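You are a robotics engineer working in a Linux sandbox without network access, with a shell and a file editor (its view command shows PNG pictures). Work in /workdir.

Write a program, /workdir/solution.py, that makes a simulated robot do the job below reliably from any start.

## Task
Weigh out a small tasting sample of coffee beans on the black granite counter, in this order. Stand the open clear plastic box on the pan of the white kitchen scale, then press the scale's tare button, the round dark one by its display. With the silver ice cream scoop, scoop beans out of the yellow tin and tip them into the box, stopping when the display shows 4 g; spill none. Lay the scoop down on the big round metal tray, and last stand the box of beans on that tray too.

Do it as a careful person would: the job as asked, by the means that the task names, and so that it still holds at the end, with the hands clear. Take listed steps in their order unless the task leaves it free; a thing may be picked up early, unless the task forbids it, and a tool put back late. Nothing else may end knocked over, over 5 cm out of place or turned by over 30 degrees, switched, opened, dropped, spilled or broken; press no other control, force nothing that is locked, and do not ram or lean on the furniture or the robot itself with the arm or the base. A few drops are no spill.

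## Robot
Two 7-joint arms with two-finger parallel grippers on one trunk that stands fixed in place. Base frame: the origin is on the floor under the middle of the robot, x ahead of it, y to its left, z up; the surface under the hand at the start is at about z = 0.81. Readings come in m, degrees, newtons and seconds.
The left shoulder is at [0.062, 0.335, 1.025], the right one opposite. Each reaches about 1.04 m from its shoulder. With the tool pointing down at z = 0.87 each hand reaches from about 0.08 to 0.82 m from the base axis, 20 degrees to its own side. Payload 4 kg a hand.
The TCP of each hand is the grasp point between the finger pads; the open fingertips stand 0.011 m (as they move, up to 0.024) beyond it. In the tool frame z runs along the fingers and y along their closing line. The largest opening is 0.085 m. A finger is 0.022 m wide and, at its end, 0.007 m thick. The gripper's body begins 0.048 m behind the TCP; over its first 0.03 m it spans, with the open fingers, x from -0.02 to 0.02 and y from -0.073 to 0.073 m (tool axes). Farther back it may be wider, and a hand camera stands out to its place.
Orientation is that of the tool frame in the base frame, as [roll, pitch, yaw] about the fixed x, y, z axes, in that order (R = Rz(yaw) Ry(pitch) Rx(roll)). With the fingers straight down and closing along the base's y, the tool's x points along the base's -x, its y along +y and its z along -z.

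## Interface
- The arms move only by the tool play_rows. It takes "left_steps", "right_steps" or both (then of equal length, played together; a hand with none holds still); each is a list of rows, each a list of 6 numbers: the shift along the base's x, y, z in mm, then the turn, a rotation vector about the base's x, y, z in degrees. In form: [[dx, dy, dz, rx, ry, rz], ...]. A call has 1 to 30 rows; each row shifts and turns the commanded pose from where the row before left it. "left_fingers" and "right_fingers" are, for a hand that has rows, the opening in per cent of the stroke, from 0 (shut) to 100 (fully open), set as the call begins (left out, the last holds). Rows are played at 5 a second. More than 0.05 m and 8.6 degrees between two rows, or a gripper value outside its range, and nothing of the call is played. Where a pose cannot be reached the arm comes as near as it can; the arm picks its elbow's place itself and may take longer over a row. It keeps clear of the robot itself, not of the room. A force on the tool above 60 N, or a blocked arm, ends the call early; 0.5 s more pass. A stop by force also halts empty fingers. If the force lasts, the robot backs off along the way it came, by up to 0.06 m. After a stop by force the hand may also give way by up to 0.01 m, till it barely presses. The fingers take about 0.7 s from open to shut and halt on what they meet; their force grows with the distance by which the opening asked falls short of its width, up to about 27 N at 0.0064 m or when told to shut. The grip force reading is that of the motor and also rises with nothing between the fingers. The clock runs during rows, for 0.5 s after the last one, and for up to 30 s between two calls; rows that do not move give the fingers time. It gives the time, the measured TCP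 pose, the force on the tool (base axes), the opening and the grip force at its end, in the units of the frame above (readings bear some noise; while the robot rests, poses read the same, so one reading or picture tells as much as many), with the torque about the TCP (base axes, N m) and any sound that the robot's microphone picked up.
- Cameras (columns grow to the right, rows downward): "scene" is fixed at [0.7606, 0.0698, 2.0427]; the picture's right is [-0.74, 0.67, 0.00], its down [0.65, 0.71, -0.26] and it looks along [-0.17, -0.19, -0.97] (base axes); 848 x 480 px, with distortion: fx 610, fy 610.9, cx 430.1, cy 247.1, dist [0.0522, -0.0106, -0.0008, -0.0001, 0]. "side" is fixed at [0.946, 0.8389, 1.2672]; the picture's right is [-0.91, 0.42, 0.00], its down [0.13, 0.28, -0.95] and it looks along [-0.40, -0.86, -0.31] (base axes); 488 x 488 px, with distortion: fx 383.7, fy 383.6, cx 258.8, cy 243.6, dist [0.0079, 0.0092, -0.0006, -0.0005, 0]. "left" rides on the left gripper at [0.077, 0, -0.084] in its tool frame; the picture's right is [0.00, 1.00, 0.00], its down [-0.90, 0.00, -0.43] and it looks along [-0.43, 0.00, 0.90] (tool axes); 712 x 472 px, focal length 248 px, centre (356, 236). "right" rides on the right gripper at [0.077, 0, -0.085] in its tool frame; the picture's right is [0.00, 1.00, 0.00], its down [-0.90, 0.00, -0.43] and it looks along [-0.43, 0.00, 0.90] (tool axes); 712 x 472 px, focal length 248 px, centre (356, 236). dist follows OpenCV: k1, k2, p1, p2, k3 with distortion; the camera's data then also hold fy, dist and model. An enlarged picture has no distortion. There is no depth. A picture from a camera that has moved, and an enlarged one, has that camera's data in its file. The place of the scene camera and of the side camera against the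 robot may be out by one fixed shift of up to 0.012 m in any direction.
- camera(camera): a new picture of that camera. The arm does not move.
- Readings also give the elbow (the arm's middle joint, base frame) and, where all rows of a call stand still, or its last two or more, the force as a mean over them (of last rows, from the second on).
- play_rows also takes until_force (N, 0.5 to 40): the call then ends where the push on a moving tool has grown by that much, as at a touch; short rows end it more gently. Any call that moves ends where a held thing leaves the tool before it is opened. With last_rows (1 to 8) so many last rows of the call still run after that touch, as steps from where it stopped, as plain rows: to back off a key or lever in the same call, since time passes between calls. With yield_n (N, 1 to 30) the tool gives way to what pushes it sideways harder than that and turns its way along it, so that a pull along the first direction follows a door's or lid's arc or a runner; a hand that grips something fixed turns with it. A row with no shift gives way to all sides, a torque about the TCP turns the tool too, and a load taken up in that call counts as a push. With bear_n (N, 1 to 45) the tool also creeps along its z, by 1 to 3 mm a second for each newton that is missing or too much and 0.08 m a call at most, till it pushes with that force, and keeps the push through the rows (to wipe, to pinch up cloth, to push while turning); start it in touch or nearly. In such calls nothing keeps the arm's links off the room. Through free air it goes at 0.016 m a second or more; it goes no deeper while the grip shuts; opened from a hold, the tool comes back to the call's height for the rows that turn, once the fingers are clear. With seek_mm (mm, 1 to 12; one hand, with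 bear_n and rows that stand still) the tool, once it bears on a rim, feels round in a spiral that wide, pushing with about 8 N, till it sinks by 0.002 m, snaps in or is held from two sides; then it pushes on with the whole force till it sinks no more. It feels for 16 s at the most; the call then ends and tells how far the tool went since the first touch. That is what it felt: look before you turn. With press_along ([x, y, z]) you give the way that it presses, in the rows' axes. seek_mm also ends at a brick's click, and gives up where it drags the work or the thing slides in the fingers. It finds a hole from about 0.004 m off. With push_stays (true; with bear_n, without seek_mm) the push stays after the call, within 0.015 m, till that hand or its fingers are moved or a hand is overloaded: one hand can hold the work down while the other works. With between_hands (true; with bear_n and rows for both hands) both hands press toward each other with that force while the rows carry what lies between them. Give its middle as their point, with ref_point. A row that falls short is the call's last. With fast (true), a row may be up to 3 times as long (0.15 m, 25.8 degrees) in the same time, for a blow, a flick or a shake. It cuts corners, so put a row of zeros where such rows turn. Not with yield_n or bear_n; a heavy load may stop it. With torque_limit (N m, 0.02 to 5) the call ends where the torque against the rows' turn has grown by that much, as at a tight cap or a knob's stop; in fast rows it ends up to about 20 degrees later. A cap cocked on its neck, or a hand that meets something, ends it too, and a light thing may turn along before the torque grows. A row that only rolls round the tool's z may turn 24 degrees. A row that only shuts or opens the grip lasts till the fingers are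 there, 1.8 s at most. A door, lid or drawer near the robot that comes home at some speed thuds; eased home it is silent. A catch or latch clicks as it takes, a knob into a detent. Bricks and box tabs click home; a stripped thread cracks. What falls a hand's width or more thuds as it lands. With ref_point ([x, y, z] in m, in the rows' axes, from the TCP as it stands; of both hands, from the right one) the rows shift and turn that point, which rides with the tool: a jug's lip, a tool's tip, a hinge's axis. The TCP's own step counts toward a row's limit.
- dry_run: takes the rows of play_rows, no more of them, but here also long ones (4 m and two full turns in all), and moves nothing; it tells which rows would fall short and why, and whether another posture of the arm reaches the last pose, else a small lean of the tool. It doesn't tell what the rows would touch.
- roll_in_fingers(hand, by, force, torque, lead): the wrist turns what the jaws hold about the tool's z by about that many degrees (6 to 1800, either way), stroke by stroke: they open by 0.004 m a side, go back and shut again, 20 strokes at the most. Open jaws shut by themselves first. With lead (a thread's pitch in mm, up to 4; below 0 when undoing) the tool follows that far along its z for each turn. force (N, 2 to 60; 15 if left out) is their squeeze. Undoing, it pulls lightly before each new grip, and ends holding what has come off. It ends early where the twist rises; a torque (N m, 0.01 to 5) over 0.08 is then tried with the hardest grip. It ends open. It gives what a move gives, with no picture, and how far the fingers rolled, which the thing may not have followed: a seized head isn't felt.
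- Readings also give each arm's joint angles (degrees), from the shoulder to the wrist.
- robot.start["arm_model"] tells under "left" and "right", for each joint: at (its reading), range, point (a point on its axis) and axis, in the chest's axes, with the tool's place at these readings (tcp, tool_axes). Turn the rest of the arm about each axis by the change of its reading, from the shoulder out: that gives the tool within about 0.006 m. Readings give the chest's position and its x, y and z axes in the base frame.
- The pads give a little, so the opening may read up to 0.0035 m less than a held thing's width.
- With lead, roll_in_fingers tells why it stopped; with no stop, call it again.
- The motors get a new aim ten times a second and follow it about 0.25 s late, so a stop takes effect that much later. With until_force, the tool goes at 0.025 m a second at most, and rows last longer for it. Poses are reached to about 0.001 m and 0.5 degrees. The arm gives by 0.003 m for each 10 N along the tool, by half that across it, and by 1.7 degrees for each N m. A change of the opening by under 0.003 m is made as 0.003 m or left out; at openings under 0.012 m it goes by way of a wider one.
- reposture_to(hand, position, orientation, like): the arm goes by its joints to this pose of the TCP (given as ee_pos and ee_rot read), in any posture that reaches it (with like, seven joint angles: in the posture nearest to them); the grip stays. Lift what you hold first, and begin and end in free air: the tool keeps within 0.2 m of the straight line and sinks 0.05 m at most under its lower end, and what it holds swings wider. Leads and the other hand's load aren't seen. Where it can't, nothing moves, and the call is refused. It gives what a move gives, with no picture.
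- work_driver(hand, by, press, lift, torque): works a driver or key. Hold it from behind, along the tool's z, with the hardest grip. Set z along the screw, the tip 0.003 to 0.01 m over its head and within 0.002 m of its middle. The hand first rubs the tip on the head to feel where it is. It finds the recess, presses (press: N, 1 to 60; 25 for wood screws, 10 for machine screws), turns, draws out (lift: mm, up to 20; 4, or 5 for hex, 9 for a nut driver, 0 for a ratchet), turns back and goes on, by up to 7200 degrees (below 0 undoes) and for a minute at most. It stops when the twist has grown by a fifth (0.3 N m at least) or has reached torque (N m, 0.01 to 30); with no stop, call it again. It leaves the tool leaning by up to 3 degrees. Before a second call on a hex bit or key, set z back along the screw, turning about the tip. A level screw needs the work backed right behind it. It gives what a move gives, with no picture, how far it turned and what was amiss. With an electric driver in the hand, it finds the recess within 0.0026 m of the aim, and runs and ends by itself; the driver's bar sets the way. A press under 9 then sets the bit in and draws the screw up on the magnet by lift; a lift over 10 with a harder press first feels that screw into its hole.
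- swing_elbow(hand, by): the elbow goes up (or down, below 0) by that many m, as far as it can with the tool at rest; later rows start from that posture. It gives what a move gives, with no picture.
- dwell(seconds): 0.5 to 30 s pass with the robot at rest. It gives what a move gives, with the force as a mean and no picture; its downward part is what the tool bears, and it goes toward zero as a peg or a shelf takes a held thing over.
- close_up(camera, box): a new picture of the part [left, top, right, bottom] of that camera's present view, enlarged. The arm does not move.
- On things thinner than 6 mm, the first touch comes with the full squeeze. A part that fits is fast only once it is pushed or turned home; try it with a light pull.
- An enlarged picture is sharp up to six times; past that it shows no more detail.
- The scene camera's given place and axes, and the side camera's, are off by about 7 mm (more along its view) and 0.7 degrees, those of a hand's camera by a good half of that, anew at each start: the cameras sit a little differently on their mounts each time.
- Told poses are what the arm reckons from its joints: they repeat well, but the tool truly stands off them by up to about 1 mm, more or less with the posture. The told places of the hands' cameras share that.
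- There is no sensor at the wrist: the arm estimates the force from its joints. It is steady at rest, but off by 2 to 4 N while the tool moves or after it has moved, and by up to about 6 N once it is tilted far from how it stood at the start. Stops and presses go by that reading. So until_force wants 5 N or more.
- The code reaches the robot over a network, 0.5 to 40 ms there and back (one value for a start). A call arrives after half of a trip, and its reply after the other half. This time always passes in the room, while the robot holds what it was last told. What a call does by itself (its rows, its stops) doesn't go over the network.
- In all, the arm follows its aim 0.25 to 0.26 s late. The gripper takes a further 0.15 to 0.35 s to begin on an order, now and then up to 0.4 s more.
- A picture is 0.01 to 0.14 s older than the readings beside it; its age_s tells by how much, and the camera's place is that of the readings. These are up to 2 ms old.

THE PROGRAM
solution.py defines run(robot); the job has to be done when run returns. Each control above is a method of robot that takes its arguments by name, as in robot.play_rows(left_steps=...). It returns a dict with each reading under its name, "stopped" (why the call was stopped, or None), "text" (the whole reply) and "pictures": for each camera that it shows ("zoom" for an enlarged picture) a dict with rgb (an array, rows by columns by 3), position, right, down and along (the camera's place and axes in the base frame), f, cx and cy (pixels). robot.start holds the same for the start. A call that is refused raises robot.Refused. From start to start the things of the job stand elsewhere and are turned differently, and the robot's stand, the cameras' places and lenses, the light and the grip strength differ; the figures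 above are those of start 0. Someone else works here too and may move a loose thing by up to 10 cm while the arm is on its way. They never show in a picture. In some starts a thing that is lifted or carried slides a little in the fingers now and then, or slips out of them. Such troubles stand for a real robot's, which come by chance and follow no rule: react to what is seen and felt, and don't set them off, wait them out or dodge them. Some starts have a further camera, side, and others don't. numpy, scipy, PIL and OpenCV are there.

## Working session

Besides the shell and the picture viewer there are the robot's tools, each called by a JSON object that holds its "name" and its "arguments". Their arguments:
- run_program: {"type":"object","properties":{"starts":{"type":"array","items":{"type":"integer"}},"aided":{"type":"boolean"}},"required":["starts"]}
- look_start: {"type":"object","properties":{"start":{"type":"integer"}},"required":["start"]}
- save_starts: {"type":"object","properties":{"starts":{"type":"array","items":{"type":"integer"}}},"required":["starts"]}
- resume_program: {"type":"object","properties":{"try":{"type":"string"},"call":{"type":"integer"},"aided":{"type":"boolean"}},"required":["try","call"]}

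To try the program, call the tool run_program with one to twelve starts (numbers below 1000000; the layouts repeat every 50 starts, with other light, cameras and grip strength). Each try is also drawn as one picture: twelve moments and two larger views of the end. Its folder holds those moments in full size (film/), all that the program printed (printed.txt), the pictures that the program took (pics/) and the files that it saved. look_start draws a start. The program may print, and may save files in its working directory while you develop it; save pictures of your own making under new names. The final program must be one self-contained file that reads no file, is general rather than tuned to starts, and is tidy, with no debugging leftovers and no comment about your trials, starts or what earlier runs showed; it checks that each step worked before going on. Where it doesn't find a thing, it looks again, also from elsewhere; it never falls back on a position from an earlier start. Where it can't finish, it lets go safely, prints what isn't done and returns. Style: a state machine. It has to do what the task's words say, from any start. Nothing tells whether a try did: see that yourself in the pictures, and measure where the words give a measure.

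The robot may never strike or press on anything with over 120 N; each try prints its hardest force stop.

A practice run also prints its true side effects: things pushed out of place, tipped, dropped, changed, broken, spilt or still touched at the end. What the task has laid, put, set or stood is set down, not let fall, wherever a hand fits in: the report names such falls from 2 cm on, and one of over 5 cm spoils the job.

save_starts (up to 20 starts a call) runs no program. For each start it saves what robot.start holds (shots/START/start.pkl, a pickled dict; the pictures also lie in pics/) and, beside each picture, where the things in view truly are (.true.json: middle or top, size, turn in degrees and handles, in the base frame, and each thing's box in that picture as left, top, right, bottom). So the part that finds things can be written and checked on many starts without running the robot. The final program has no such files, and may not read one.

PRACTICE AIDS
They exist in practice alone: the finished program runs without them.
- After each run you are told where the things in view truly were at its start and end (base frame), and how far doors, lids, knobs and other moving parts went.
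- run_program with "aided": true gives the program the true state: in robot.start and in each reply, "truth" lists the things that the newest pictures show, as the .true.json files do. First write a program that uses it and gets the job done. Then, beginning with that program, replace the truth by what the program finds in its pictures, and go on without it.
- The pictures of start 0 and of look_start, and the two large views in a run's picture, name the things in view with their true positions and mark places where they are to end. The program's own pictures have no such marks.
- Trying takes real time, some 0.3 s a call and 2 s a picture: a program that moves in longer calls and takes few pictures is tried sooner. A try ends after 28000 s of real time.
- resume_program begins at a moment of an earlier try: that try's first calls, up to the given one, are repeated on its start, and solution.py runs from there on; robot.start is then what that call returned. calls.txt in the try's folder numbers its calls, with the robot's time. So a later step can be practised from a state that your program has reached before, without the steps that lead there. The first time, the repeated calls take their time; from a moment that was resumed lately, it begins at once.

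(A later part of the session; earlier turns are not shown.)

```bash
cd /workdir; cat dev/src/30_sight.py
```

```text
# ------------------------------------------------------------------------------------------- sight

CHANNELS = {
    'bright': lambda rgb: rgb.mean(-1),
    'dark': lambda rgb: -rgb.mean(-1),
    'grey': lambda rgb: 2 * rgb.min(-1) - rgb.max(-1),
    'yellow': lambda rgb: rgb[..., :2].min(-1) - rgb[..., 2],
    'blue': lambda rgb: rgb[..., 2] - rgb[..., :2].max(-1)}

# The display's letters as 9 rows of 6 cells, each with its share of ink from 0 to 9.
GLYPHS = {
    '0': '058960 495594 780088 970069 970069 970069 780087 495594 059850',
    '1': '049900 699900 517900 007900 007900 007900 007900 448944 999999',
    '2': '168861 795696 550098 000396 003881 039810 297000 895444 999999',
    '3': '169961 695597 330088 002594 008971 001287 540069 795598 169972',
    '4': '001880 005990 019890 065590 281590 661691 899999 111691 000480',
    '5': '599995 595442 690100 798981 795697 000089 440089 796796 169960',
    '6': '058971 495485 780000 975651 996696 970069 870069 495597 058861',
    '7': '999999 555698 000493 001970 006920 019700 049400 069300 079200',
    '8': '169971 693496 780087 395593 189981 781187 960079 793397 279971',
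    '9': '169950 794594 960087 960088 795699 167588 000087 783593 279940',
    'g': '179768 693299 870069 970059 780089 497799 024269 372287 169971'}


class Picture:
    """A picture with its camera.  The camera's frame has x to the right, y down and z along the view."""

    def __init__(self, data, on_hand=False, mount_error=np.eye(4)):
        self.rgb = np.asarray(data['rgb'], np.float32)
        self.told_pose = shift(*data['position'])
        self.told_pose[:3, :3] = Rotation.from_matrix(np.transpose([data['right'], data['down'], data['along']])).as_matrix()
        self.pose = self.told_pose @ mount_error
        self.focal = np.array([data['f'], data.get('fy', data['f'])])
        self.centre = np.array([data['cx'], data['cy']])
        self.distortion = data.get('dist')
        self.on_hand = on_hand

    def rays(self, points):
        """Sideways offsets at unit depth, and depths."""
        local = (points - self.pose[:3, 3]) @ self.pose[:3, :3]
        depth = np.maximum(local[..., 2:], 0.001)
        return local[..., :2] / depth, depth[..., 0]

    def pixels(self, points):
        rays = self.rays(points)[0].clip(-3, 3)
        if self.distortion is not None:
            k1, k2, p1, p2, k3 = self.distortion
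            x, y, square = rays[..., 0], rays[..., 1], (rays ** 2).sum(-1).clip(0, 2)
            rays = rays * (1 + square * (k1 + square * (k2 + square * k3)))[..., None] + np.stack(
                [2 * p1 * x * y + p2 * (square + 2 * x * x), 2 * p2 * x * y + p1 * (square + 2 * y * y)], -1)
        return self.centre + self.focal * rays

    def shows(self, points):
        """Whether the points lie in the picture and clear of the camera's own gripper."""
        pixels = self.pixels(points)
        inside = ((pixels > 3) & (pixels < np.array(self.rgb.shape[1::-1]) - 4)).all(-1)
        if self.on_hand:
            rays = self.rays(points)[0]
            inside &= rays[..., 1] < 0.17 + 0.4 * np.maximum(np.abs(rays[..., 0]) - 0.35, 0)
        return inside

    def colours(self, points):
        pixels = self.pixels(points).astype(np.float32)
        return cv2.remap(self.rgb, pixels, None, cv2.INTER_LINEAR, borderMode=cv2.BORDER_REPLICATE)

    def from_above(self, frame, half_cells, step):
        """The plane of the frame, with rows along its x and columns along its y, and which cells are in view."""
        def grid(finer):
            x, y = (step * ((np.arange((2 * half + 1) * finer) + 0.5) / finer - half - 0.5) for half in half_cells)
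            return frame[:3, 3] + x[:, None, None] * frame[:3, 0] + y[None, :, None] * frame[:3, 1]
        finer = int(np.clip(np.ceil(step * self.focal[0] / norm(frame[:3, 3] - self.pose[:3, 3]) / 1.5), 1, 3))
        shown = self.shows(grid(1))
        return cv2.resize(self.colours(grid(finer)), shown.shape[::-1], interpolation=cv2.INTER_AREA), shown


def search(picture, thing, frame, reach, yaws, step=0.003):
    """The pose within reach (x, y) of the frame where the thing's outlines match best, and how well, up to 1."""
    size = int(np.hypot(thing.shape.length, thing.shape.width) / 2 / step) + 3
    cells = np.ceil(np.array(reach) / step).astype(int)
    scores, in_view = np.zeros((2, len(yaws), *(2 * cells + 1)), np.float32)
    for outline in thing.outlines:
        rgb, shown = picture.from_above(raised(frame, outline.points[0, 2]), cells + size, step)
        channel = cv2.GaussianBlur(CHANNELS[outline.channel](rgb), (0, 0), 0.9)
        slope = np.dstack(np.gradient(channel)) / (cv2.GaussianBlur(rgb.mean(-1), (0, 0), 1.5) + 20)[..., None]
        slope *= (shown / np.sqrt((slope ** 2).sum(-1) + 0.06 ** 2))[..., None]
        points, normals, weight = outline.points, outline.normals, 1.0
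        if outline.ridge:
            normals, weight = np.r_[normals, -normals], 0.5
            points = np.r_[points, points] + 1.1 * step * normals
        for index, yaw in enumerate(yaws):
            pattern = np.zeros((2 * size + 1, 2 * size + 1, 3), np.float32)
            rows, columns = (np.round(apply(turn('z', yaw), points)[:, :2] / step).astype(int) + size).T
            np.add.at(pattern, (rows, columns), weight * (apply(turn('z', yaw), -normals) + [0, 0, 1]))
            scores[index] += cv2.matchTemplate(slope, pattern[..., :2].copy(), cv2.TM_CCORR)
            in_view[index] += cv2.matchTemplate(shown.astype(np.float32), pattern[..., 2].copy(), cv2.TM_CCORR)
    total = sum(len(outline.points) for outline in thing.outlines)
    scores /= np.maximum(in_view, 0.4 * total) * 0.8 + 0.2 * total
    index, *cell = np.unravel_index(scores.argmax(), scores.shape)
    return frame @ shift(*(cell - cells) * step) @ turn('z', yaws[index]), float(scores.max())


@dataclass
class Marks:
    """Points of a thing's outlines, each with the line in a picture on which it was seen."""
    picture: Picture
    points: np.ndarray
    rays: np.ndarray
    normals: np.ndarray
    sought: int

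    def misses(self, pose):
        rays, depth = self.picture.rays(apply(pose, self.points))
        return ((rays - self.rays) * self.normals).sum(-1) * depth


def find_marks(picture, outlines, pose, reach, faintest):
    """Looks across the outlines, as far as reach to either side, for the edges that belong to them."""
    found, sought = [], 0
    for outline in outlines:
        points, normals = apply(pose, outline.points), outline.normals @ pose[:3, :3].T
        tangents = np.cross(pose[:3, 2], normals)
        pixel = np.median(picture.rays(points)[1]) / picture.focal[0]
        blur = max(0.8 * pixel, reach / 8, 0.0005 * outline.ridge)
        step = blur / 2
        offsets = step * np.arange(-int(reach / step) - 6, int(reach / step) + 7)
        across = points[:, None] + offsets[:, None] * normals[:, None]
        rgb = np.mean([picture.colours(across + part * tangents[:, None]) for part in (-0.001, 0, 0.001)], 0)
        profile = CHANNELS[outline.channel](rgb) / (rgb.mean((1, 2))[:, None] + 20)
        strength = -gaussian_filter1d(profile, 2, order=1 + outline.ridge, mode='nearest') * (10 if outline.ridge else 5)
        peaks = (strength > np.roll(strength, 1, 1)) & (strength >= np.roll(strength, -1, 1)) & (np.abs(offsets) <= reach)
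        best = (peaks * np.sqrt(strength.clip(0)) * (1 - 0.5 * (offsets / reach) ** 2)).argmax(1).clip(1, len(offsets) - 2)
        before, peak, after = (strength[np.arange(len(best)), best + side] for side in (-1, 0, 1))
        offset = offsets[best] + step * ((after - before) / (2 * (2 * peak - before - after) + 1e-9)).clip(-1, 1)
        spots = points + offset[:, None] * normals
        rays = picture.rays(spots)[0]
        square = (picture.rays(spots + 0.001 * tangents)[0] - rays)[:, ::-1] * [1, -1]
        shown = picture.shows(points)
        sought += shown.sum()
        row = np.c_[outline.points, rays, square / (norm(square, axis=1, keepdims=True) + 1e-12)]
        found.append(row[shown & (peak > faintest) & (best > 1)])
    return Marks(picture, *np.split(np.concatenate(found), [3, 5], axis=1), sought)


def robust_solution(misses, values, leeway, tolerance):
    """Improves the values, each expected within its leeway of zero, so that most misses fall under the tolerance."""
    def residuals(scaled):
        miss = misses(scaled * leeway) / tolerance
        return np.r_[np.sign(miss) * np.sqrt(np.log1p(miss ** 2)), scaled]
    return least_squares(residuals, values / leeway, max_nfev=25).x * leeway


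def fit(picture, outlines, guess, leeway, reaches=(0.007, 0.004, 0.003), faintest=0.12):
    """Nudges the guess onto the outlines in the picture.

    Gives the pose, the share of the outlines in view that agree with it, and the marks.
    """
    values, leeway = np.zeros(6), np.array(leeway) + 1e-6
    for reach in reaches:
        marks = find_marks(picture, outlines, guess @ nudge(values), reach, faintest)
        values = robust_solution(lambda tried: marks.misses(guess @ nudge(tried)), values, leeway, reach / 4)
    pose = guess @ nudge(values)
    tolerance = max(0.0015, 1.2 * norm(pose[:3, 3] - picture.pose[:3, 3]) / picture.focal[0])
    total = sum(len(outline.points) for outline in outlines)
    return pose, (np.abs(marks.misses(pose)) < tolerance).sum() / max(marks.sought, 0.35 * total), marks


def locate(picture, thing, near, reach):
    """The pose of a thing that stands within reach (x, y) of a frame, at its height; None if it is not seen there."""
    yaws = np.arange(0, thing.period or 1, 6)
    guess, match = search(picture, thing, near, reach, yaws, 0.003 if max(reach) < 0.2 else 0.004)
    pose, share, _ = fit(picture, thing.outlines, guess, [0.01, 0.01, 0, 0, 0, 5 * bool(thing.period)])
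    return pose if match + share > 1.15 else None


def locate_red(picture, others):
    """The pose of a red thing of the mug's size that stands apart from the other blocks, or None."""
    spots = np.stack(np.meshgrid(np.arange(0.3, 1.1, 0.005), np.arange(-1, 1, 0.005), [COUNTER + MUG.height / 2]), -1)[:, :, 0]
    red, green, blue = np.moveaxis(picture.colours(spots), -1, 0)
    sight = picture.pose[:3, 3] - spots
    found = picture.shows(spots) & (sight[..., 2] > 0.6 * norm(sight, axis=-1))
    found &= (red > 1.45 * np.maximum(green, blue) + 8) & (green < blue + 0.17 * red)
    for block in others:
        found &= block.side_distance(spots) > 0.015
    share = cv2.GaussianBlur(np.float32(found), (0, 0), 5)
    return standing(*spots.reshape(-1, 3)[share.argmax(), :2]) if share.max() > 0.25 else None


def bare_counter(picture, block):
    """Whether the picture shows nothing but the dark counter where the block would stand."""
    ring = np.c_[block.outline(0.01)[0] * 1.2, np.zeros(len(block.outline(0.01)[0]))]
    spots = apply(block.pose, np.linspace(0, 1, 8)[:, None, None] * ring)
    middle = np.stack(np.meshgrid(np.arange(0.45, 0.9, 0.02), np.arange(-0.5, 0.5, 0.02), [COUNTER]), -1)[:, :, 0]
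    return picture.shows(spots).all() and (picture.colours(spots).max(-1) > 1.6 * np.median(picture.colours(middle)) + 15).mean() < 0.02


def read_display(picture, scale_pose):
    """The grams that the display shows, or None if it cannot be read."""
    window = Thing('display', DISPLAY, 360, [top_edge(DISPLAY.at(None), 'dark', spacing=0.003)])
    guess, _ = search(picture, window, scale_pose @ DISPLAY.pose, (0.015, 0.015), [0], 0.0015)
    pose, _, _ = fit(picture, window.outlines, guess, [0.003, 0.003, 0.003, 0, 0, 1], (0.003, 0.002))
    rgb, _ = picture.from_above(pose @ standing(0, 0, 180, DISPLAY.height), (44, 112), 0.00025)
    grey = cv2.GaussianBlur(rgb.mean(-1), (0, 0), 1)
    _, labels, boxes, _ = cv2.connectedComponentsWithStats(np.uint8(grey < np.percentile(grey, [2, 70]).mean()))
    text = ''
    for label in np.argsort(boxes[1:, cv2.CC_STAT_LEFT]) + 1:
        left, top, width, height, area = boxes[label]
        if area > 150:
            ink = np.float32(labels[top:top + height, left:left + width] == label)
            cells = 9 * cv2.resize(ink, (6, 9), interpolation=cv2.INTER_AREA).ravel()
            misfit, letter = min((np.abs(cells - list(map(int, rows.replace(' ', '')))).mean(), letter)
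                                 for letter, rows in GLYPHS.items())
            text += letter if misfit < 1.2 else '?'
    return int(text[:-1]) if text.endswith('g') and text[:-1].isdigit() else None


def measure_grip(picture, tool, grip, sliding):
    """The grip on the scoop after it has pivoted, or slid too, between the pads; None if it is not clearly seen."""
    outline = scoop_from_behind()
    pivots = np.array([turn('y', angle) @ inv(grip) for angle in np.arange(-24, 12, 0.5)])
    slides = np.array([shift(*slide) for slide in product(np.arange(-6, 7) * 0.003 if sliding else [0], (-0.0015, 0, 0.0015))])
    scoops = (pivots[:, None] @ slides).reshape(-1, 4, 4)
    inner, outer = (picture.colours(apply(tool @ scoops, outline.points + offset * outline.normals)).mean(-1)
                    for offset in (-0.001, 0.0015))
    contrast = np.tanh(2 * (inner - outer) / (inner + outer + 40)).mean(1)
    best = (contrast - np.tile(5 * np.abs(slides[:, :2, 3]).sum(1), len(pivots))).argmax()
    return inv(scoops[best]) if contrast[best] > 0.27 else None


class Eyes:
    """The cameras, and the errors of their mounts as far as these are known."""

    def __init__(self, body):
        self.body = body
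        self.first = dict(body.readings['pictures'])
        self.fixed = [camera for camera in ('scene', 'side') if camera in self.first]
        self.mounts = {arm.name: (arm, inv(arm.pose) @ Picture(self.first[arm.name]).pose) for arm in body.arms}
        self.errors = dict.fromkeys(self.first, np.eye(4))

    def picture(self, camera):
        data = self.body.call('camera', camera=camera)['pictures'][camera]
        return Picture(data, camera in self.mounts, self.errors[camera])

    def close_up(self, camera, point, radius):
        view = Picture(self.first[camera])
        if camera in self.mounts:
            arm, mount = self.mounts[camera]
            view.pose = arm.pose @ mount
        half = radius * view.focal[0] / view.rays(point)[1]
        corners = (view.pixels(point) + np.array([[-half], [half]])).clip(0, view.rgb.shape[1::-1])
        data = self.body.call('close_up', camera=camera, box=corners.astype(int).ravel().tolist())['pictures']['zoom']
        return Picture(data, camera in self.mounts, self.errors[camera])

    def calibrate(self, sightings, guess):
        """Finds the mount errors from each camera's marks of one standing thing; gives that thing's pose."""
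        def misses(values):
            for (camera, series), error in zip(sightings.items(), values[3:].reshape(-1, 6)):
                self.errors[camera] = nudge(error)
                for marks in series:
                    marks.picture.pose = marks.picture.told_pose @ self.errors[camera]
            pose = guess @ standing(*values[:3], z=0)
            return np.concatenate([marks.misses(pose) for series in sightings.values() for marks in series])
        mount = np.array([0.001, 0.001, 0.002, 0.1, 0.1, 0.1])
        leeway = np.concatenate([[0.05, 0.05, 5]] + [mount * (1 if camera in self.mounts else 2) for camera in sightings])
        values = np.zeros(len(leeway))
        for tolerance in (0.004, 0.0015, 0.0006):
            values = robust_solution(misses, values, leeway, tolerance)
        misses(values)
        return guess @ standing(*values[:3], z=0)
```

```bash
cd /workdir; cat dev/src/40_arm.py dev/src/50_scooping.py
```

```text
# -------------------------------------------------------------------------------------------- arms

# Longest row (m, degrees) of each pace.
QUICK, STEADY, SLOW = (0.09, 18), (0.04, 8), (0.012, 5)

# Balls (x, y, z, radius) that cover the gripper, its camera and the wrist, in the tool frame.
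TOOL_BALLS = np.array([
    [0, 0.02, -0.002, 0.012], [0, -0.02, -0.002, 0.012], [0, 0.04, -0.055, 0.026], [0, -0.04, -0.055, 0.026],
    [0, 0, -0.1, 0.042], [0, 0, -0.15, 0.046], [0, 0, -0.2, 0.049], [0, 0, -0.255, 0.052], [0, 0, -0.31, 0.055],
    [0.077, 0, -0.1, 0.03], [0.055, 0, -0.165, 0.042]])
BALL_RADII = np.r_[TOOL_BALLS[:, 3], [0.055] * 5]
CAMERA_PLACE = shift(0.077, 0, -0.085)
WRIST, WRIST_REACH = 0.31, 0.71  # From the TCP to the wrist, and at most from the shoulder to the wrist.
TRUNK = Block(0.2, 0.42, 0.05, 1.7, shift())
TRAVEL = COUNTER + 0.16
ENOUGH_SLACK, AMPLE_SLACK = 0.3, 1.2

# One of several routes, with the joints at its end.
Choice = namedtuple('Choice', 'cost index joints')


class Arm:
    """One arm: its model, a forecast of how it will follow rows, and its moves."""

    def __init__(self, body, name):
        self.body, self.name = body, name
        self.side = 1 if name == 'left' else -1
        model = body.readings['arm_model'][name]
        chest = shift(*body.readings['chest position'])
        chest[:3, :3] = np.transpose(body.readings['chest axes'])
        self.rest = np.radians(model['at'])
        self.lowest, self.highest = np.radians(model['range']).T
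        self.points = apply(chest, model['point'])
        self.axes = np.array(model['axis']) @ chest[:3, :3].T
        self.axes /= norm(self.axes, axis=1, keepdims=True)
        self.crosses = np.cross(np.eye(3), self.axes[:, None])
        tool = shift(*model['tcp'])
        tool[:3, :3] = Rotation.from_matrix(np.transpose(model['tool_axes'])).as_matrix()
        self.tool = chest @ tool
        self.shoulder = self.points[1]
        self.home = standing(0.28, self.side * 0.71, self.side * 30, COUNTER + 0.26) @ DOWN
        self.home_joints = self.upright_joints(self.home)
        self.holding = None
        self.grip = None

    @property
    def pose(self):
        pose = shift(*self.body.readings[self.name + '_ee_pos'])
        pose[:3, :3] = Rotation.from_euler('xyz', self.body.readings[self.name + '_ee_rot'], degrees=True).as_matrix()
        return pose

    @property
    def joints(self):
        return np.radians([self.body.readings[self.name + '_joint angles']])

    @property
    def width(self):
        return self.body.readings[self.name + '_width']

    # The model

    def forward(self, joints):
        """Tool poses, and each joint's point and axis, for rows of joint angles."""
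        moved = np.tile(np.eye(4), (len(joints), 1, 1))
        points, axes = [], []
        for angle, point, axis, cross in zip((joints - self.rest).T[..., None, None], self.points, self.axes, self.crosses):
            points.append(moved[:, :3, :3] @ point + moved[:, :3, 3])
            axes.append(moved[:, :3, :3] @ axis)
            moved[:, :3, :3] = moved[:, :3, :3] @ (np.eye(3) + np.sin(angle) * cross + (1 - np.cos(angle)) * (cross @ cross))
            moved[:, :3, 3] = points[-1] - moved[:, :3, :3] @ point
        return moved @ self.tool, np.stack(points, 1), np.stack(axes, 1)

    def follow(self, joints, aims):
        """The least change of the joints toward the aims, as the robot's controller makes it."""
        tool, points, axes = self.forward(joints)
        error = np.c_[aims[:, :3, 3] - tool[:, :3, 3],
                      0.3 * np.radians(rotation_vector(aims[:, :3, :3] @ np.swapaxes(tool[:, :3, :3], 1, 2)))]
        effect = np.concatenate([np.cross(axes, tool[:, None, :3, 3] - points), 0.3 * axes], 2)
        change = (effect @ np.linalg.solve(np.swapaxes(effect, 1, 2) @ effect + 4e-4 * np.eye(6), error[..., None]))[..., 0]
        change *= np.minimum(1, 0.5 / (np.abs(change).max(1, keepdims=True) + 1e-9))
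        return np.clip(joints + change, self.lowest, self.highest)

    def upright_joints(self, pose):
        """The joints that reach the pose with the upper arm leaning forward and neither arm bone twisted."""
        joints = np.radians([[base, 20, 0, 80, 0, 85, wrist] for base, wrist in product((-90, 0, 90), repeat=2)])
        for _ in range(30):
            joints = self.follow(joints, np.broadcast_to(pose, (len(joints), 4, 4)))
        miss = norm(self.forward(joints)[0] - pose, axis=(1, 2))
        return joints[[(100 * miss + np.abs(joints[:, [0, 2, 4]]).sum(1) - joints[:, 1]).argmin()]]

    def balls(self, joints):
        """Centres of the balls that cover the arm from the upper arm on, and the tool poses."""
        tool, points, _ = self.forward(joints)
        elbow, wrist = points[:, 3], tool[:, :3, 3] - WRIST * tool[:, :3, 2]
        links = [(self.shoulder + 2 * elbow) / 3, elbow] + [elbow + part * (wrist - elbow) for part in (0.25, 0.5, 0.75)]
        return np.concatenate([apply(tool, TOOL_BALLS[:, :3]), np.stack(links, 1)], 1), tool

    def slack(self, joints, aims, blocks, other):
        """What the arm has to spare in itself, and from its surroundings: in centimetres and tens of degrees."""
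        centres, tool = self.balls(joints)
        miss = norm(tool[:, :3] - aims[:, :3], axis=1) @ [0.2, 0.2, 0.2, 1]
        limits = np.degrees(np.minimum(joints - self.lowest, self.highest - joints)).min(1)
        trunk = (TRUNK.distance(centres[:, :-5]) - BALL_RADII[:-5]).min(1)
        room = centres[..., 2] - COUNTER
        for block in blocks:
            room = np.minimum(room, block.distance(centres))
        for posture in other:
            room = np.minimum(room, (norm(centres[:, :, None] - posture, axis=-1) - BALL_RADII).min(2) - 0.015)
        return np.array([np.minimum.reduce([limits / 10, trunk / 0.01, (0.012 - miss) / 0.004]),
                         (room - BALL_RADII).min(1) / 0.01]).clip(max=2)

    def run_through(self, stretch, joints, blocks, other):
        least = np.full((2, len(joints)), 2.0)
        steps = stretch.rows_needed(0.05, 14)
        lacking = (1 - self.slack(joints, stretch.start, blocks, other)).clip(0)
        for step in range(1, steps + 1):
            aims = stretch.at(step / steps)
            joints = self.follow(self.follow(joints, aims), aims)
            least = np.minimum(least, self.slack(joints, aims, blocks, other) + lacking * (1 - step / steps))
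        return joints, least

    def forecast(self, routes, blocks=(), joints=None, other=()):
        """Follows routes of key poses in thought; other holds the balls of the other arm, for each of its postures.

        Gives each route's least slack, its joints from key to key, and which of its stretches yaw the long way round.
        """
        postures = [np.broadcast_to(self.joints if joints is None else joints, (len(routes), 7))]
        least, last, long_ways = np.full(len(routes), 2.0), self.forward(postures[0])[0], []
        for key in np.swapaxes(routes, 0, 1):
            ends, long_way = postures[-1].copy(), np.zeros(len(routes), bool)
            alive = np.flatnonzero(least >= min(least.max(), 0))
            stretch = Stretch(last[alive], key[alive])
            ends[alive], slack = self.run_through(stretch, ends[alive], blocks, other)
            doubtful = np.flatnonzero((slack[0] < 1) & (np.abs(stretch.yaw) > 30))
            if len(doubtful):
                routes_in_doubt = alive[doubtful]
                stretch = Stretch(last[routes_in_doubt], key[routes_in_doubt], True)
                other_ends, other_slack = self.run_through(stretch, postures[-1][routes_in_doubt], blocks, other)
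                better = other_slack[0] > slack[0, doubtful] + 0.3
                slack[:, doubtful[better]] = other_slack[:, better]
                ends[routes_in_doubt[better]], long_way[routes_in_doubt[better]] = other_ends[better], True
            least[alive], last = np.minimum(least[alive], slack.min(0)), key
            postures.append(ends)
            long_ways.append(long_way)
        return least, np.stack(postures, 1), np.transpose(long_ways)

    def rank(self, routes, costs, blocks, joints=None, other=()):
        """The routes that work, cheapest first; scant slack and long joint travel add to their costs."""
        if not len(routes):
            return []
        slack, postures, _ = self.forecast(np.asarray(routes), blocks, joints, other)
        costs = costs + (AMPLE_SLACK - slack).clip(0) * 1.5 + 0.04 * np.abs(np.diff(postures, axis=1)).sum((1, 2))
        return [Choice(costs[index], index, postures[index, -1:]) for index in np.argsort(costs) if slack[index] >= ENOUGH_SLACK]

    def way_to(self, pose, joints=None):
        """Up to the height of travel, across, and down to the pose."""
        start = self.pose if joints is None else self.forward(joints)[0][0]
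        return [self.over(start), self.over(pose), pose]

    def over(self, pose):
        """The pose at the height of travel, drawn in toward the shoulder as far as the arm's length asks."""
        high = at_least(pose, TRAVEL)
        wrist = high[:3, 3] - WRIST * high[:3, 2] - self.shoulder
        beyond = norm(wrist[:2]) - np.sqrt(max(WRIST_REACH ** 2 - wrist[2] ** 2, 0))
        return shift(*-wrist[:2] / norm(wrist[:2]) * np.clip(beyond, 0, high[2, 3] - pose[2, 3])) @ high

    # Moves

    def play(self, rows, fingers=None, **options):
        """Plays rows; tells why the robot stopped, if it did."""
        if fingers is not None:
            options[self.name + '_fingers'] = fingers
        for first in range(0, len(rows), 30):
            steps = {self.name + '_steps': np.asarray(rows[first:first + 30], float).tolist()}
            stopped = self.body.call('play_rows', **steps, **options)['stopped']
            if stopped:
                return stopped
        return None

    def rows_to(self, keys, pace, eased=False):
        poses = [self.pose]
        wide = np.abs(Stretch(np.array(poses + keys[:-1]), np.array(keys)).yaw).max() > 30
        for key, long_way in zip(keys, self.forecast(np.array([keys]))[2][0] if wide else [False] * len(keys)):
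            stretch = Stretch(poses[-1][None], key[None], long_way)
            count = stretch.rows_needed(*pace)
            if eased:
                parts = (1 - np.cos(np.linspace(0, np.pi, int(count * 1.6) + 3)[1:])) / 2
            else:
                parts = np.arange(1, count + 1) / count
            poses += [stretch.at(part)[0] for part in parts]
        poses = np.array(poses)
        return np.c_[1000 * np.diff(poses[:, :3, 3], axis=0), rotation_vector(poses[1:] @ inv(poses[:-1]))]

    def go(self, keys, pace=STEADY, fingers=None, eased=False):
        """Moves through the key poses and checks that the tool arrives with what it holds."""
        for _ in range(3):
            stopped = self.play(self.rows_to(keys, pace, eased), fingers, fast=pace is QUICK)
            self.check_hold(stopped)
            distance, angle = gap(self.pose, keys[-1])
            if distance < 0.005 and angle < 2.5:
                return
            if stopped or distance > 0.03 or angle > 12:
                break
            keys = keys[-1:]
        raise Trouble(f'the {self.name} hand ended {distance:.3f} m and {angle:.0f} degrees from its aim ({stopped})')

    def feel_toward(self, pose, force):
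        """Moves slowly until the pose or a touch; tells how far short the tool stopped."""
        self.check_hold(self.play(self.rows_to([pose], (0.005, 4)), until_force=force))
        return gap(self.pose, pose)[0]

    def set_fingers(self, opening):
        self.play([[0] * 6], opening)

    def check_hold(self, stopped):
        if self.holding and stopped and 'left the tool' in stopped:
            self.body.call('dwell', seconds=1.0)
        if self.holding and self.width < self.holding.widths[0]:
            thing, self.holding = self.holding, None
            raise Dropped(f'the {thing.name} slipped out of the {self.name} hand')

    def straighten(self):
        """Goes home by the joints, into the upright posture, from which the routes to the counter are in range."""
        if self.pose[2, 3] < TRAVEL:
            self.play(self.rows_to([self.over(self.pose)], STEADY))
        orientation = Rotation.from_matrix(self.home[:3, :3]).as_euler('xyz', degrees=True)
        self.body.call('reposture_to', hand=self.name, position=self.home[:3, 3].tolist(),
                       orientation=orientation.tolist(), like=np.degrees(self.home_joints[0]).tolist())

    def park(self, blocks):
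        """Goes home, out of the way of the other arm and of the cameras."""
        if gap(self.pose, self.home)[0] > 0.02:
            route = self.way_to(self.home)
            for choice in self.rank([route], 0, blocks, other=self.body.other(self).posture()):
                if np.abs(choice.joints - self.home_joints).max() < 1:
                    return self.go(route, QUICK)
        if np.abs(self.joints - self.home_joints).max() > 1 or gap(self.pose, self.home)[0] > 0.02:
            self.straighten()

    def posture(self, joints=None):
        return self.balls(self.joints if joints is None else joints)[0]


class Body:
    """The robot's readings and arms."""

    def __init__(self, robot):
        self.robot = robot
        self.readings = dict(robot.start)
        self.arms = [Arm(self, 'left'), Arm(self, 'right')]

    def other(self, arm):
        return self.arms[arm is self.arms[0]]

    def call(self, control, **arguments):
        try:
            reply = getattr(self.robot, control)(**arguments)
        except self.robot.Refused as refusal:
            raise Trouble(f'{control} was refused: {refusal}') from refusal
        self.readings.update(reply)
        return reply


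# ---------------------------------------------------------------------------------------- scooping

# These give poses of the scoop.  A frame lies on the floor of the tin or the box, its x the way that the scoop heads.
CARRY_PITCH = 35
CARRY_HEIGHT, MOUTH_HEIGHT, POUR_HEIGHT = 0.145, 0.078, 0.05
DIG_DEPTH = 0.022
FULL_TILT = 88

Scooping = namedtuple('Scooping', 'cost tin_frame box_frame roll_side')


def bowl_at(frame, height, pitch=CARRY_PITCH, roll=0.0):
    return frame @ shift(z=height) @ turn('y', pitch) @ turn('x', roll) @ inv(BOWL)


def lip_at(frame, ahead, height, pitch):
    return frame @ shift(ahead, 0, height) @ turn('y', pitch) @ inv(LIP)


def roll_for(tilt):
    """The roll that, at the carrying pitch, tilts the bowl so far from level."""
    return np.degrees(np.arccos(np.cos(np.radians(tilt)) / np.cos(np.radians(CARRY_PITCH))))


def rolling(frame, height, first, last, pitch=CARRY_PITCH, step=15):
    return [bowl_at(frame, height, pitch, roll) for roll in np.linspace(first, last, int(abs(last - first) / step) + 2)[1:]]


def plunge(frame):
    """From the tin's mouth down to the beans, steep enough for the handle to clear the rim."""
    return [bowl_at(frame, MOUTH_HEIGHT, pitch) for pitch in (47, 58)] + [lip_at(frame, 0.008, 0.05, 68)]


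def dig_stroke(frame, depth):
    """Into the beans, across the tin, and straight up."""
    return [lip_at(frame, *key) for key in ((0.008, depth, 68), (0.016, depth, 62), (0.024, depth, 56), (0.032, depth, 52),
                                            (0.032, 0.052, 50))]


def settling(frame):
    """Rocks the full bowl in the tin's mouth, so that loose beans fall back there and not on the way."""
    return ([bowl_at(frame, MOUTH_HEIGHT - 0.004, 42), bowl_at(frame, MOUTH_HEIGHT, 28)] + rolling(frame, MOUTH_HEIGHT, 0, 22, 28)
            + rolling(frame, MOUTH_HEIGHT, 22, -22, 28) + [bowl_at(frame, MOUTH_HEIGHT, 32, -10), bowl_at(frame, MOUTH_HEIGHT)])


def pouring_frames(box_pose):
    """Frames in the box, and sides to roll to, from which the beans fall along its length."""
    return [(abs(angle - 45) / 50, box_pose @ turn('z', end) @ shift(-0.015) @ turn('z', side * angle), side)
            for end, side, angle in product((0, 180), (1, -1), (25, 40, 55, 70))]


def plan_scooping(arm, grip, tin_pose, box_pose, blocks, joints=None, other=()):
    """The best headings for a dig and for the pour that follows it, or None."""
    tin_frames = [standing(*tin_pose[:2, 3], heading) for heading in range(0, 360, 15)]
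    routes = [np.array([bowl_at(frame, CARRY_HEIGHT), bowl_at(frame, MOUTH_HEIGHT), plunge(frame)[-1],
                        *dig_stroke(frame, DIG_DEPTH)[::3], bowl_at(frame, MOUTH_HEIGHT, 28, 22),
                        bowl_at(frame, MOUTH_HEIGHT, 28, -22), bowl_at(frame, CARRY_HEIGHT)]) @ grip for frame in tin_frames]
    digs = arm.rank(routes, 0, blocks, joints, other)[:6]
    pairs = list(product(digs, pouring_frames(box_pose)))
    routes = [np.array([at_height(bowl_at(frame, 0), bowl_at(tin_frames[0], CARRY_HEIGHT)[2, 3]), bowl_at(frame, POUR_HEIGHT),
                        *rolling(frame, POUR_HEIGHT, 0, side * roll_for(FULL_TILT), step=45)]) @ grip
              for _, (_, frame, side) in pairs]
    costs = [dig.cost + cost + abs(wrapped(yaw_of(frame) - yaw_of(tin_frames[dig.index]))) / 200 for dig, (cost, frame, _) in pairs]
    for choice in arm.rank(routes, np.array(costs), blocks, np.reshape([dig.joints for dig, _ in pairs], (-1, 7)), other):
        dig, (_, frame, side) = pairs[choice.index]
        return Scooping(choice.cost, tin_frames[dig.index], frame, side)
    return None
```

```bash
cd /workdir; cat dev/src/60_worker.py
```

```text
# ------------------------------------------------------------------------------- looking and moving

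HOVER = 0.05
COUNTER_MIDDLE, COUNTER_REACH = standing(0.68, 0), (0.4, 0.88)


def views_of(point, distance, tilts, turn_step=45):
    """Tool poses whose camera sees the point from that distance, clear of the fingers; the cost grows with the tilt."""
    return [(tilt / 50, shift(*point) @ turn('z', side) @ turn('y', tilt) @ turn('z', roll - side) @ shift(z=distance)
             @ DOWN @ turn('y', 8) @ inv(CAMERA_PLACE))
            for tilt in tilts for side in range(0, 360 if tilt else 1, turn_step) for roll in range(0, 360, 30)]


class Worker:
    """Finds things, takes them and puts them down."""

    def __init__(self, robot):
        self.body = Body(robot)
        self.arms = self.body.arms
        self.eyes = Eyes(self.body)
        self.things = things_of_the_job()
        self.scale, self.tray, self.box, self.tin, self.scoop, self.lid, self.mug = self.things
        self.overview = None

    def holder(self, thing):
        return next((arm for arm in self.arms if arm.holding is thing), None)

    def standing_things(self, *ignored):
        return [thing for thing in self.things if thing.pose is not None and thing not in ignored and not self.holder(thing)]

    def blocks(self, *ignored):
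        """What the arms keep clear of; they may reach down into the tray."""
        return [replace(thing.block, height=TRAY_FLOOR + 0.002) if thing is self.tray else thing.block
                for thing in self.standing_things(*ignored)]

    def park(self, *arms):
        for arm in arms or self.arms:
            if not arm.holding:
                arm.park(self.blocks())

    # Looking

    def floor_under(self, thing, pose):
        """The height of what the thing would stand on."""
        for support, height in ((self.scale, SCALE.height), (self.tray, TRAY_FLOOR)):
            if thing.widths and support.pose is not None and support.block.side_distance(pose[:3, 3]) < -0.02:
                return COUNTER + height
        return COUNTER

    def spot(self, picture, thing, anywhere=False):
        """Looks for the thing in the picture, near its last place or anywhere; notes its pose if it is there."""
        if thing is self.mug:
            pose = locate_red(picture, self.blocks(thing))
        elif anywhere or thing.pose is None:
            pose = locate(picture, thing, COUNTER_MIDDLE, COUNTER_REACH)
        else:
            pose = locate(picture, thing, thing.pose, (0.13, 0.13))
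        if pose is not None and abs(pose[2, 3] - self.floor_under(thing, pose)) > 0.002:
            pose = locate(picture, thing, at_height(pose, self.floor_under(thing, pose)), (0.03, 0.03))
        if pose is None:
            return False
        yaw = yaw_of(pose)
        if thing.pose is not None:
            yaw = yaw_of(thing.pose) + (wrapped(yaw - yaw_of(thing.pose), thing.period) if thing.period else 0)
        thing.pose = standing(*pose[:2, 3], yaw, self.floor_under(thing, pose))
        return True

    def go_to_view(self, views, arms, other=None):
        """Takes a free hand to the best of the views, keeping clear of the postures in other or parking the other arm."""
        found = []
        for arm in arms:
            routes = [arm.way_to(pose) for _, pose in views]
            choices = arm.rank(routes, np.array([cost for cost, _ in views]), self.blocks(), other=() if other is None else other)
            found += [(choice.cost, arm, routes[choice.index]) for choice in choices[:1]]
        if not found:
            raise OutOfReach('no hand can get a view')
        _, arm, route = min(found, key=lambda option: option[0])
        if other is None:
            self.park(self.body.other(arm))
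        arm.go(route, QUICK)
        return arm

    def look_from_above(self, point, distance):
        """A picture of the point's surroundings from a free hand."""
        busy = [arm for arm in self.arms if arm.holding]
        arm = self.go_to_view(views_of(point, distance, (0, 25, 45), 90), [arm for arm in self.arms if not arm.holding],
                              busy[0].posture() if busy else None)
        return self.eyes.picture(arm.name)

    def find(self, thing):
        """Looks for a thing where it last was, then with the fixed cameras, then all over the counter."""
        if thing.pose is not None and self.spot(self.look_from_above(thing.place, 0.32), thing):
            return
        self.park()
        if any(self.spot(self.eyes.picture(camera), thing, anywhere=True) for camera in self.eyes.fixed):
            return
        for y in (0.55, 0.2, -0.2, -0.55):
            if self.spot(self.look_from_above((0.62, y, COUNTER), 0.42), thing, anywhere=True):
                return
        raise Trouble(f'the {thing.name} is nowhere to be seen')

    def still_there(self, thing, arm):
        """Looks at the thing with the hand that is about to work on it, or else finds it anew."""
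        before = thing.pose
        if not self.spot(self.eyes.picture(arm.name), thing):
            self.find(thing)
            return False
        distance, angle = gap(before, thing.pose)
        return distance < 0.02 and angle < 10

    def calibrate(self):
        """Finds how the cameras sit on their mounts, from several views of the scale."""
        def sighting(picture):
            guess, _ = search(picture, self.scale, self.scale.pose, (0.14, 0.14), np.arange(-30, 31, 3), 0.005)
            _, share, marks = fit(picture, self.scale.outlines, guess, [0.01, 0.01, 0.015, 1, 1, 2], (0.015, 0.008, 0.003, 0.002))
            return [marks] if share > 0.6 else []
        sightings = {'scene': sighting(self.eyes.close_up('scene', self.scale.place, 0.2))}
        for arm in self.arms:
            views, sightings[arm.name] = views_of(raised(self.scale.pose, SCALE.height)[:3, 3], 0.27, (0, 20, 35)), []
            for _ in range(3):
                self.go_to_view(views, [arm])
                sightings[arm.name] += sighting(self.eyes.picture(arm.name))
                views = [(cost, pose) for cost, pose in views if abs(wrapped(yaw_of(pose) - yaw_of(arm.pose))) > 70]
        if not all(sightings[arm.name] for arm in self.arms):
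            raise Trouble('a hand camera did not see the scale')
        self.scale.pose = self.eyes.calibrate(sightings, self.scale.pose)

    # Moving things

    def carry_height(self, thing, start, end):
        """The least height at which the thing clears everything between two poses."""
        way = np.linspace(start[:3, 3], end[:3, 3], 15)
        radius = thing.shape.length / 2 + 0.005
        tops = [other.place[2] + other.shape.height for other in self.standing_things(thing)
                if other.block.side_distance(way).min() < radius]
        return max(tops + [start[2, 3], end[2, 3]]) + 0.016

    def plan_put(self, arm, thing, grip, places, joints=None, sag=0.0):
        """The cost and the tool's route for bringing the held thing to the best of the places, or None."""
        start = (arm.pose if joints is None else arm.forward(joints)[0][0]) @ inv(grip)
        floor = at_height(start, COUNTER)
        heights = np.array([self.carry_height(thing, floor, place) + sag for _, place in places])
        routes = [np.array([at_least(start, height), at_height(place, height), place, raised(place, HOVER)]) @ grip
                  for height, (_, place) in zip(heights, places)]
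        costs = np.array([cost for cost, _ in places]) + 8 * (heights - COUNTER)
        for choice in arm.rank(routes, costs, self.blocks(thing), joints):
            return choice.cost, list(routes[choice.index])
        return None

    def plan_take(self, thing, grips, afterwards, arms):
        """The hand and grip that take the thing at the least cost, counting afterwards(arm, grip, joints)."""
        options = []
        for arm in arms:
            routes = [arm.way_to(raised(thing.pose @ grip, HOVER)) + [thing.pose @ grip] for _, grip in grips]
            choices = arm.rank(routes, np.array([cost for cost, _ in grips]), self.blocks(thing))
            options += [(choice, arm) for choice in choices[:8]]
        least, best = np.inf, None
        for choice, arm in sorted(options, key=lambda option: option[0].cost):
            if choice.cost + 1 < least:
                later = afterwards(arm, grips[choice.index][1], choice.joints)
                if later and choice.cost + later[0] < least:
                    least, best = choice.cost + later[0], (arm, grips[choice.index][1])
        if best is None:
            raise OutOfReach(f'no hand can take the {thing.name} and go on with it')
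        return best

    def take(self, thing, grips, afterwards, arms=None):
        """Grips the thing where it stands; gives the arm that holds it."""
        for _ in range(4):
            arm, grip = self.plan_take(thing, grips, afterwards, arms or self.arms)
            self.park(self.body.other(arm))
            arm.go(arm.way_to(raised(thing.pose @ grip, HOVER)), QUICK, thing.opening)
            if self.still_there(thing, arm):
                break
        else:
            raise Trouble(f'the {thing.name} cannot be seen well enough to take it')
        aim = thing.pose @ grip
        if level_gap(arm.pose, aim) > 0.003:
            arm.go([raised(aim, HOVER - 0.01)])
        if arm.feel_toward(aim, 10) < 0.006:
            arm.set_fingers(0)
            if thing.widths[0] < arm.width < thing.widths[1]:
                arm.holding, arm.grip = thing, grip
                return arm
        self.let_go(arm, thing)
        raise Trouble(f'the fingers missed the {thing.name}')

    def let_go(self, arm, thing):
        arm.holding = None
        arm.set_fingers(thing.opening)
        arm.go([raised(arm.pose, HOVER)])

    def put(self, arm, places, sag=0.0):
        """Sets the held thing down by feel on the best of the places; by sag it may hang lower than its grip tells."""
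        thing = arm.holding
        plan = self.plan_put(arm, thing, arm.grip, places, sag=sag)
        if plan is None:
            raise OutOfReach(f'the {arm.name} hand cannot put the {thing.name} down there')
        lifted, above, aim, _ = plan[1]
        self.park(self.body.other(arm))
        arm.go([lifted])
        arm.go([above], eased=True)
        if arm.feel_toward(raised(aim, -0.005), 14 if sag else 8) > 0.022:
            arm.go([above])
            raise Trouble(f'something is in the way under the {thing.name}')
        thing.pose = aim @ inv(arm.grip)
        self.let_go(arm, thing)

    def bring(self, thing, grips, places):
        """Moves the thing to the best of the places; gives the arm that did it."""
        arm = self.holder(thing) or self.take(thing, grips, lambda arm, grip, joints: self.plan_put(arm, thing, grip, places, joints))
        self.put(arm, places)
        return arm

    def free_places(self, thing, yaws, cost_of, count):
        """The cheapest places on the bare counter with room for the thing and for fingers round it."""
        others = [other.block for other in self.standing_things(thing)]
        outline = top_edge(thing.shape, 'grey', spacing=0.02).points
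        places, spots = [], [standing(x, y) for x, y in product(np.arange(0.4, 0.85, 0.035), np.arange(-0.7, 0.71, 0.035))]
        for spot in sorted(spots, key=cost_of):
            if len(places) < count and all(level_gap(spot, place) > 0.045 for _, place in places):
                places += [(cost_of(spot), pose) for pose in (spot @ turn('z', yaw) for yaw in yaws)
                           if all(block.side_distance(apply(pose, outline)).min() > 0.015 + block.height / 2 for block in others)
                           and bare_counter(self.overview, thing.shape.at(pose))]
        return places
```

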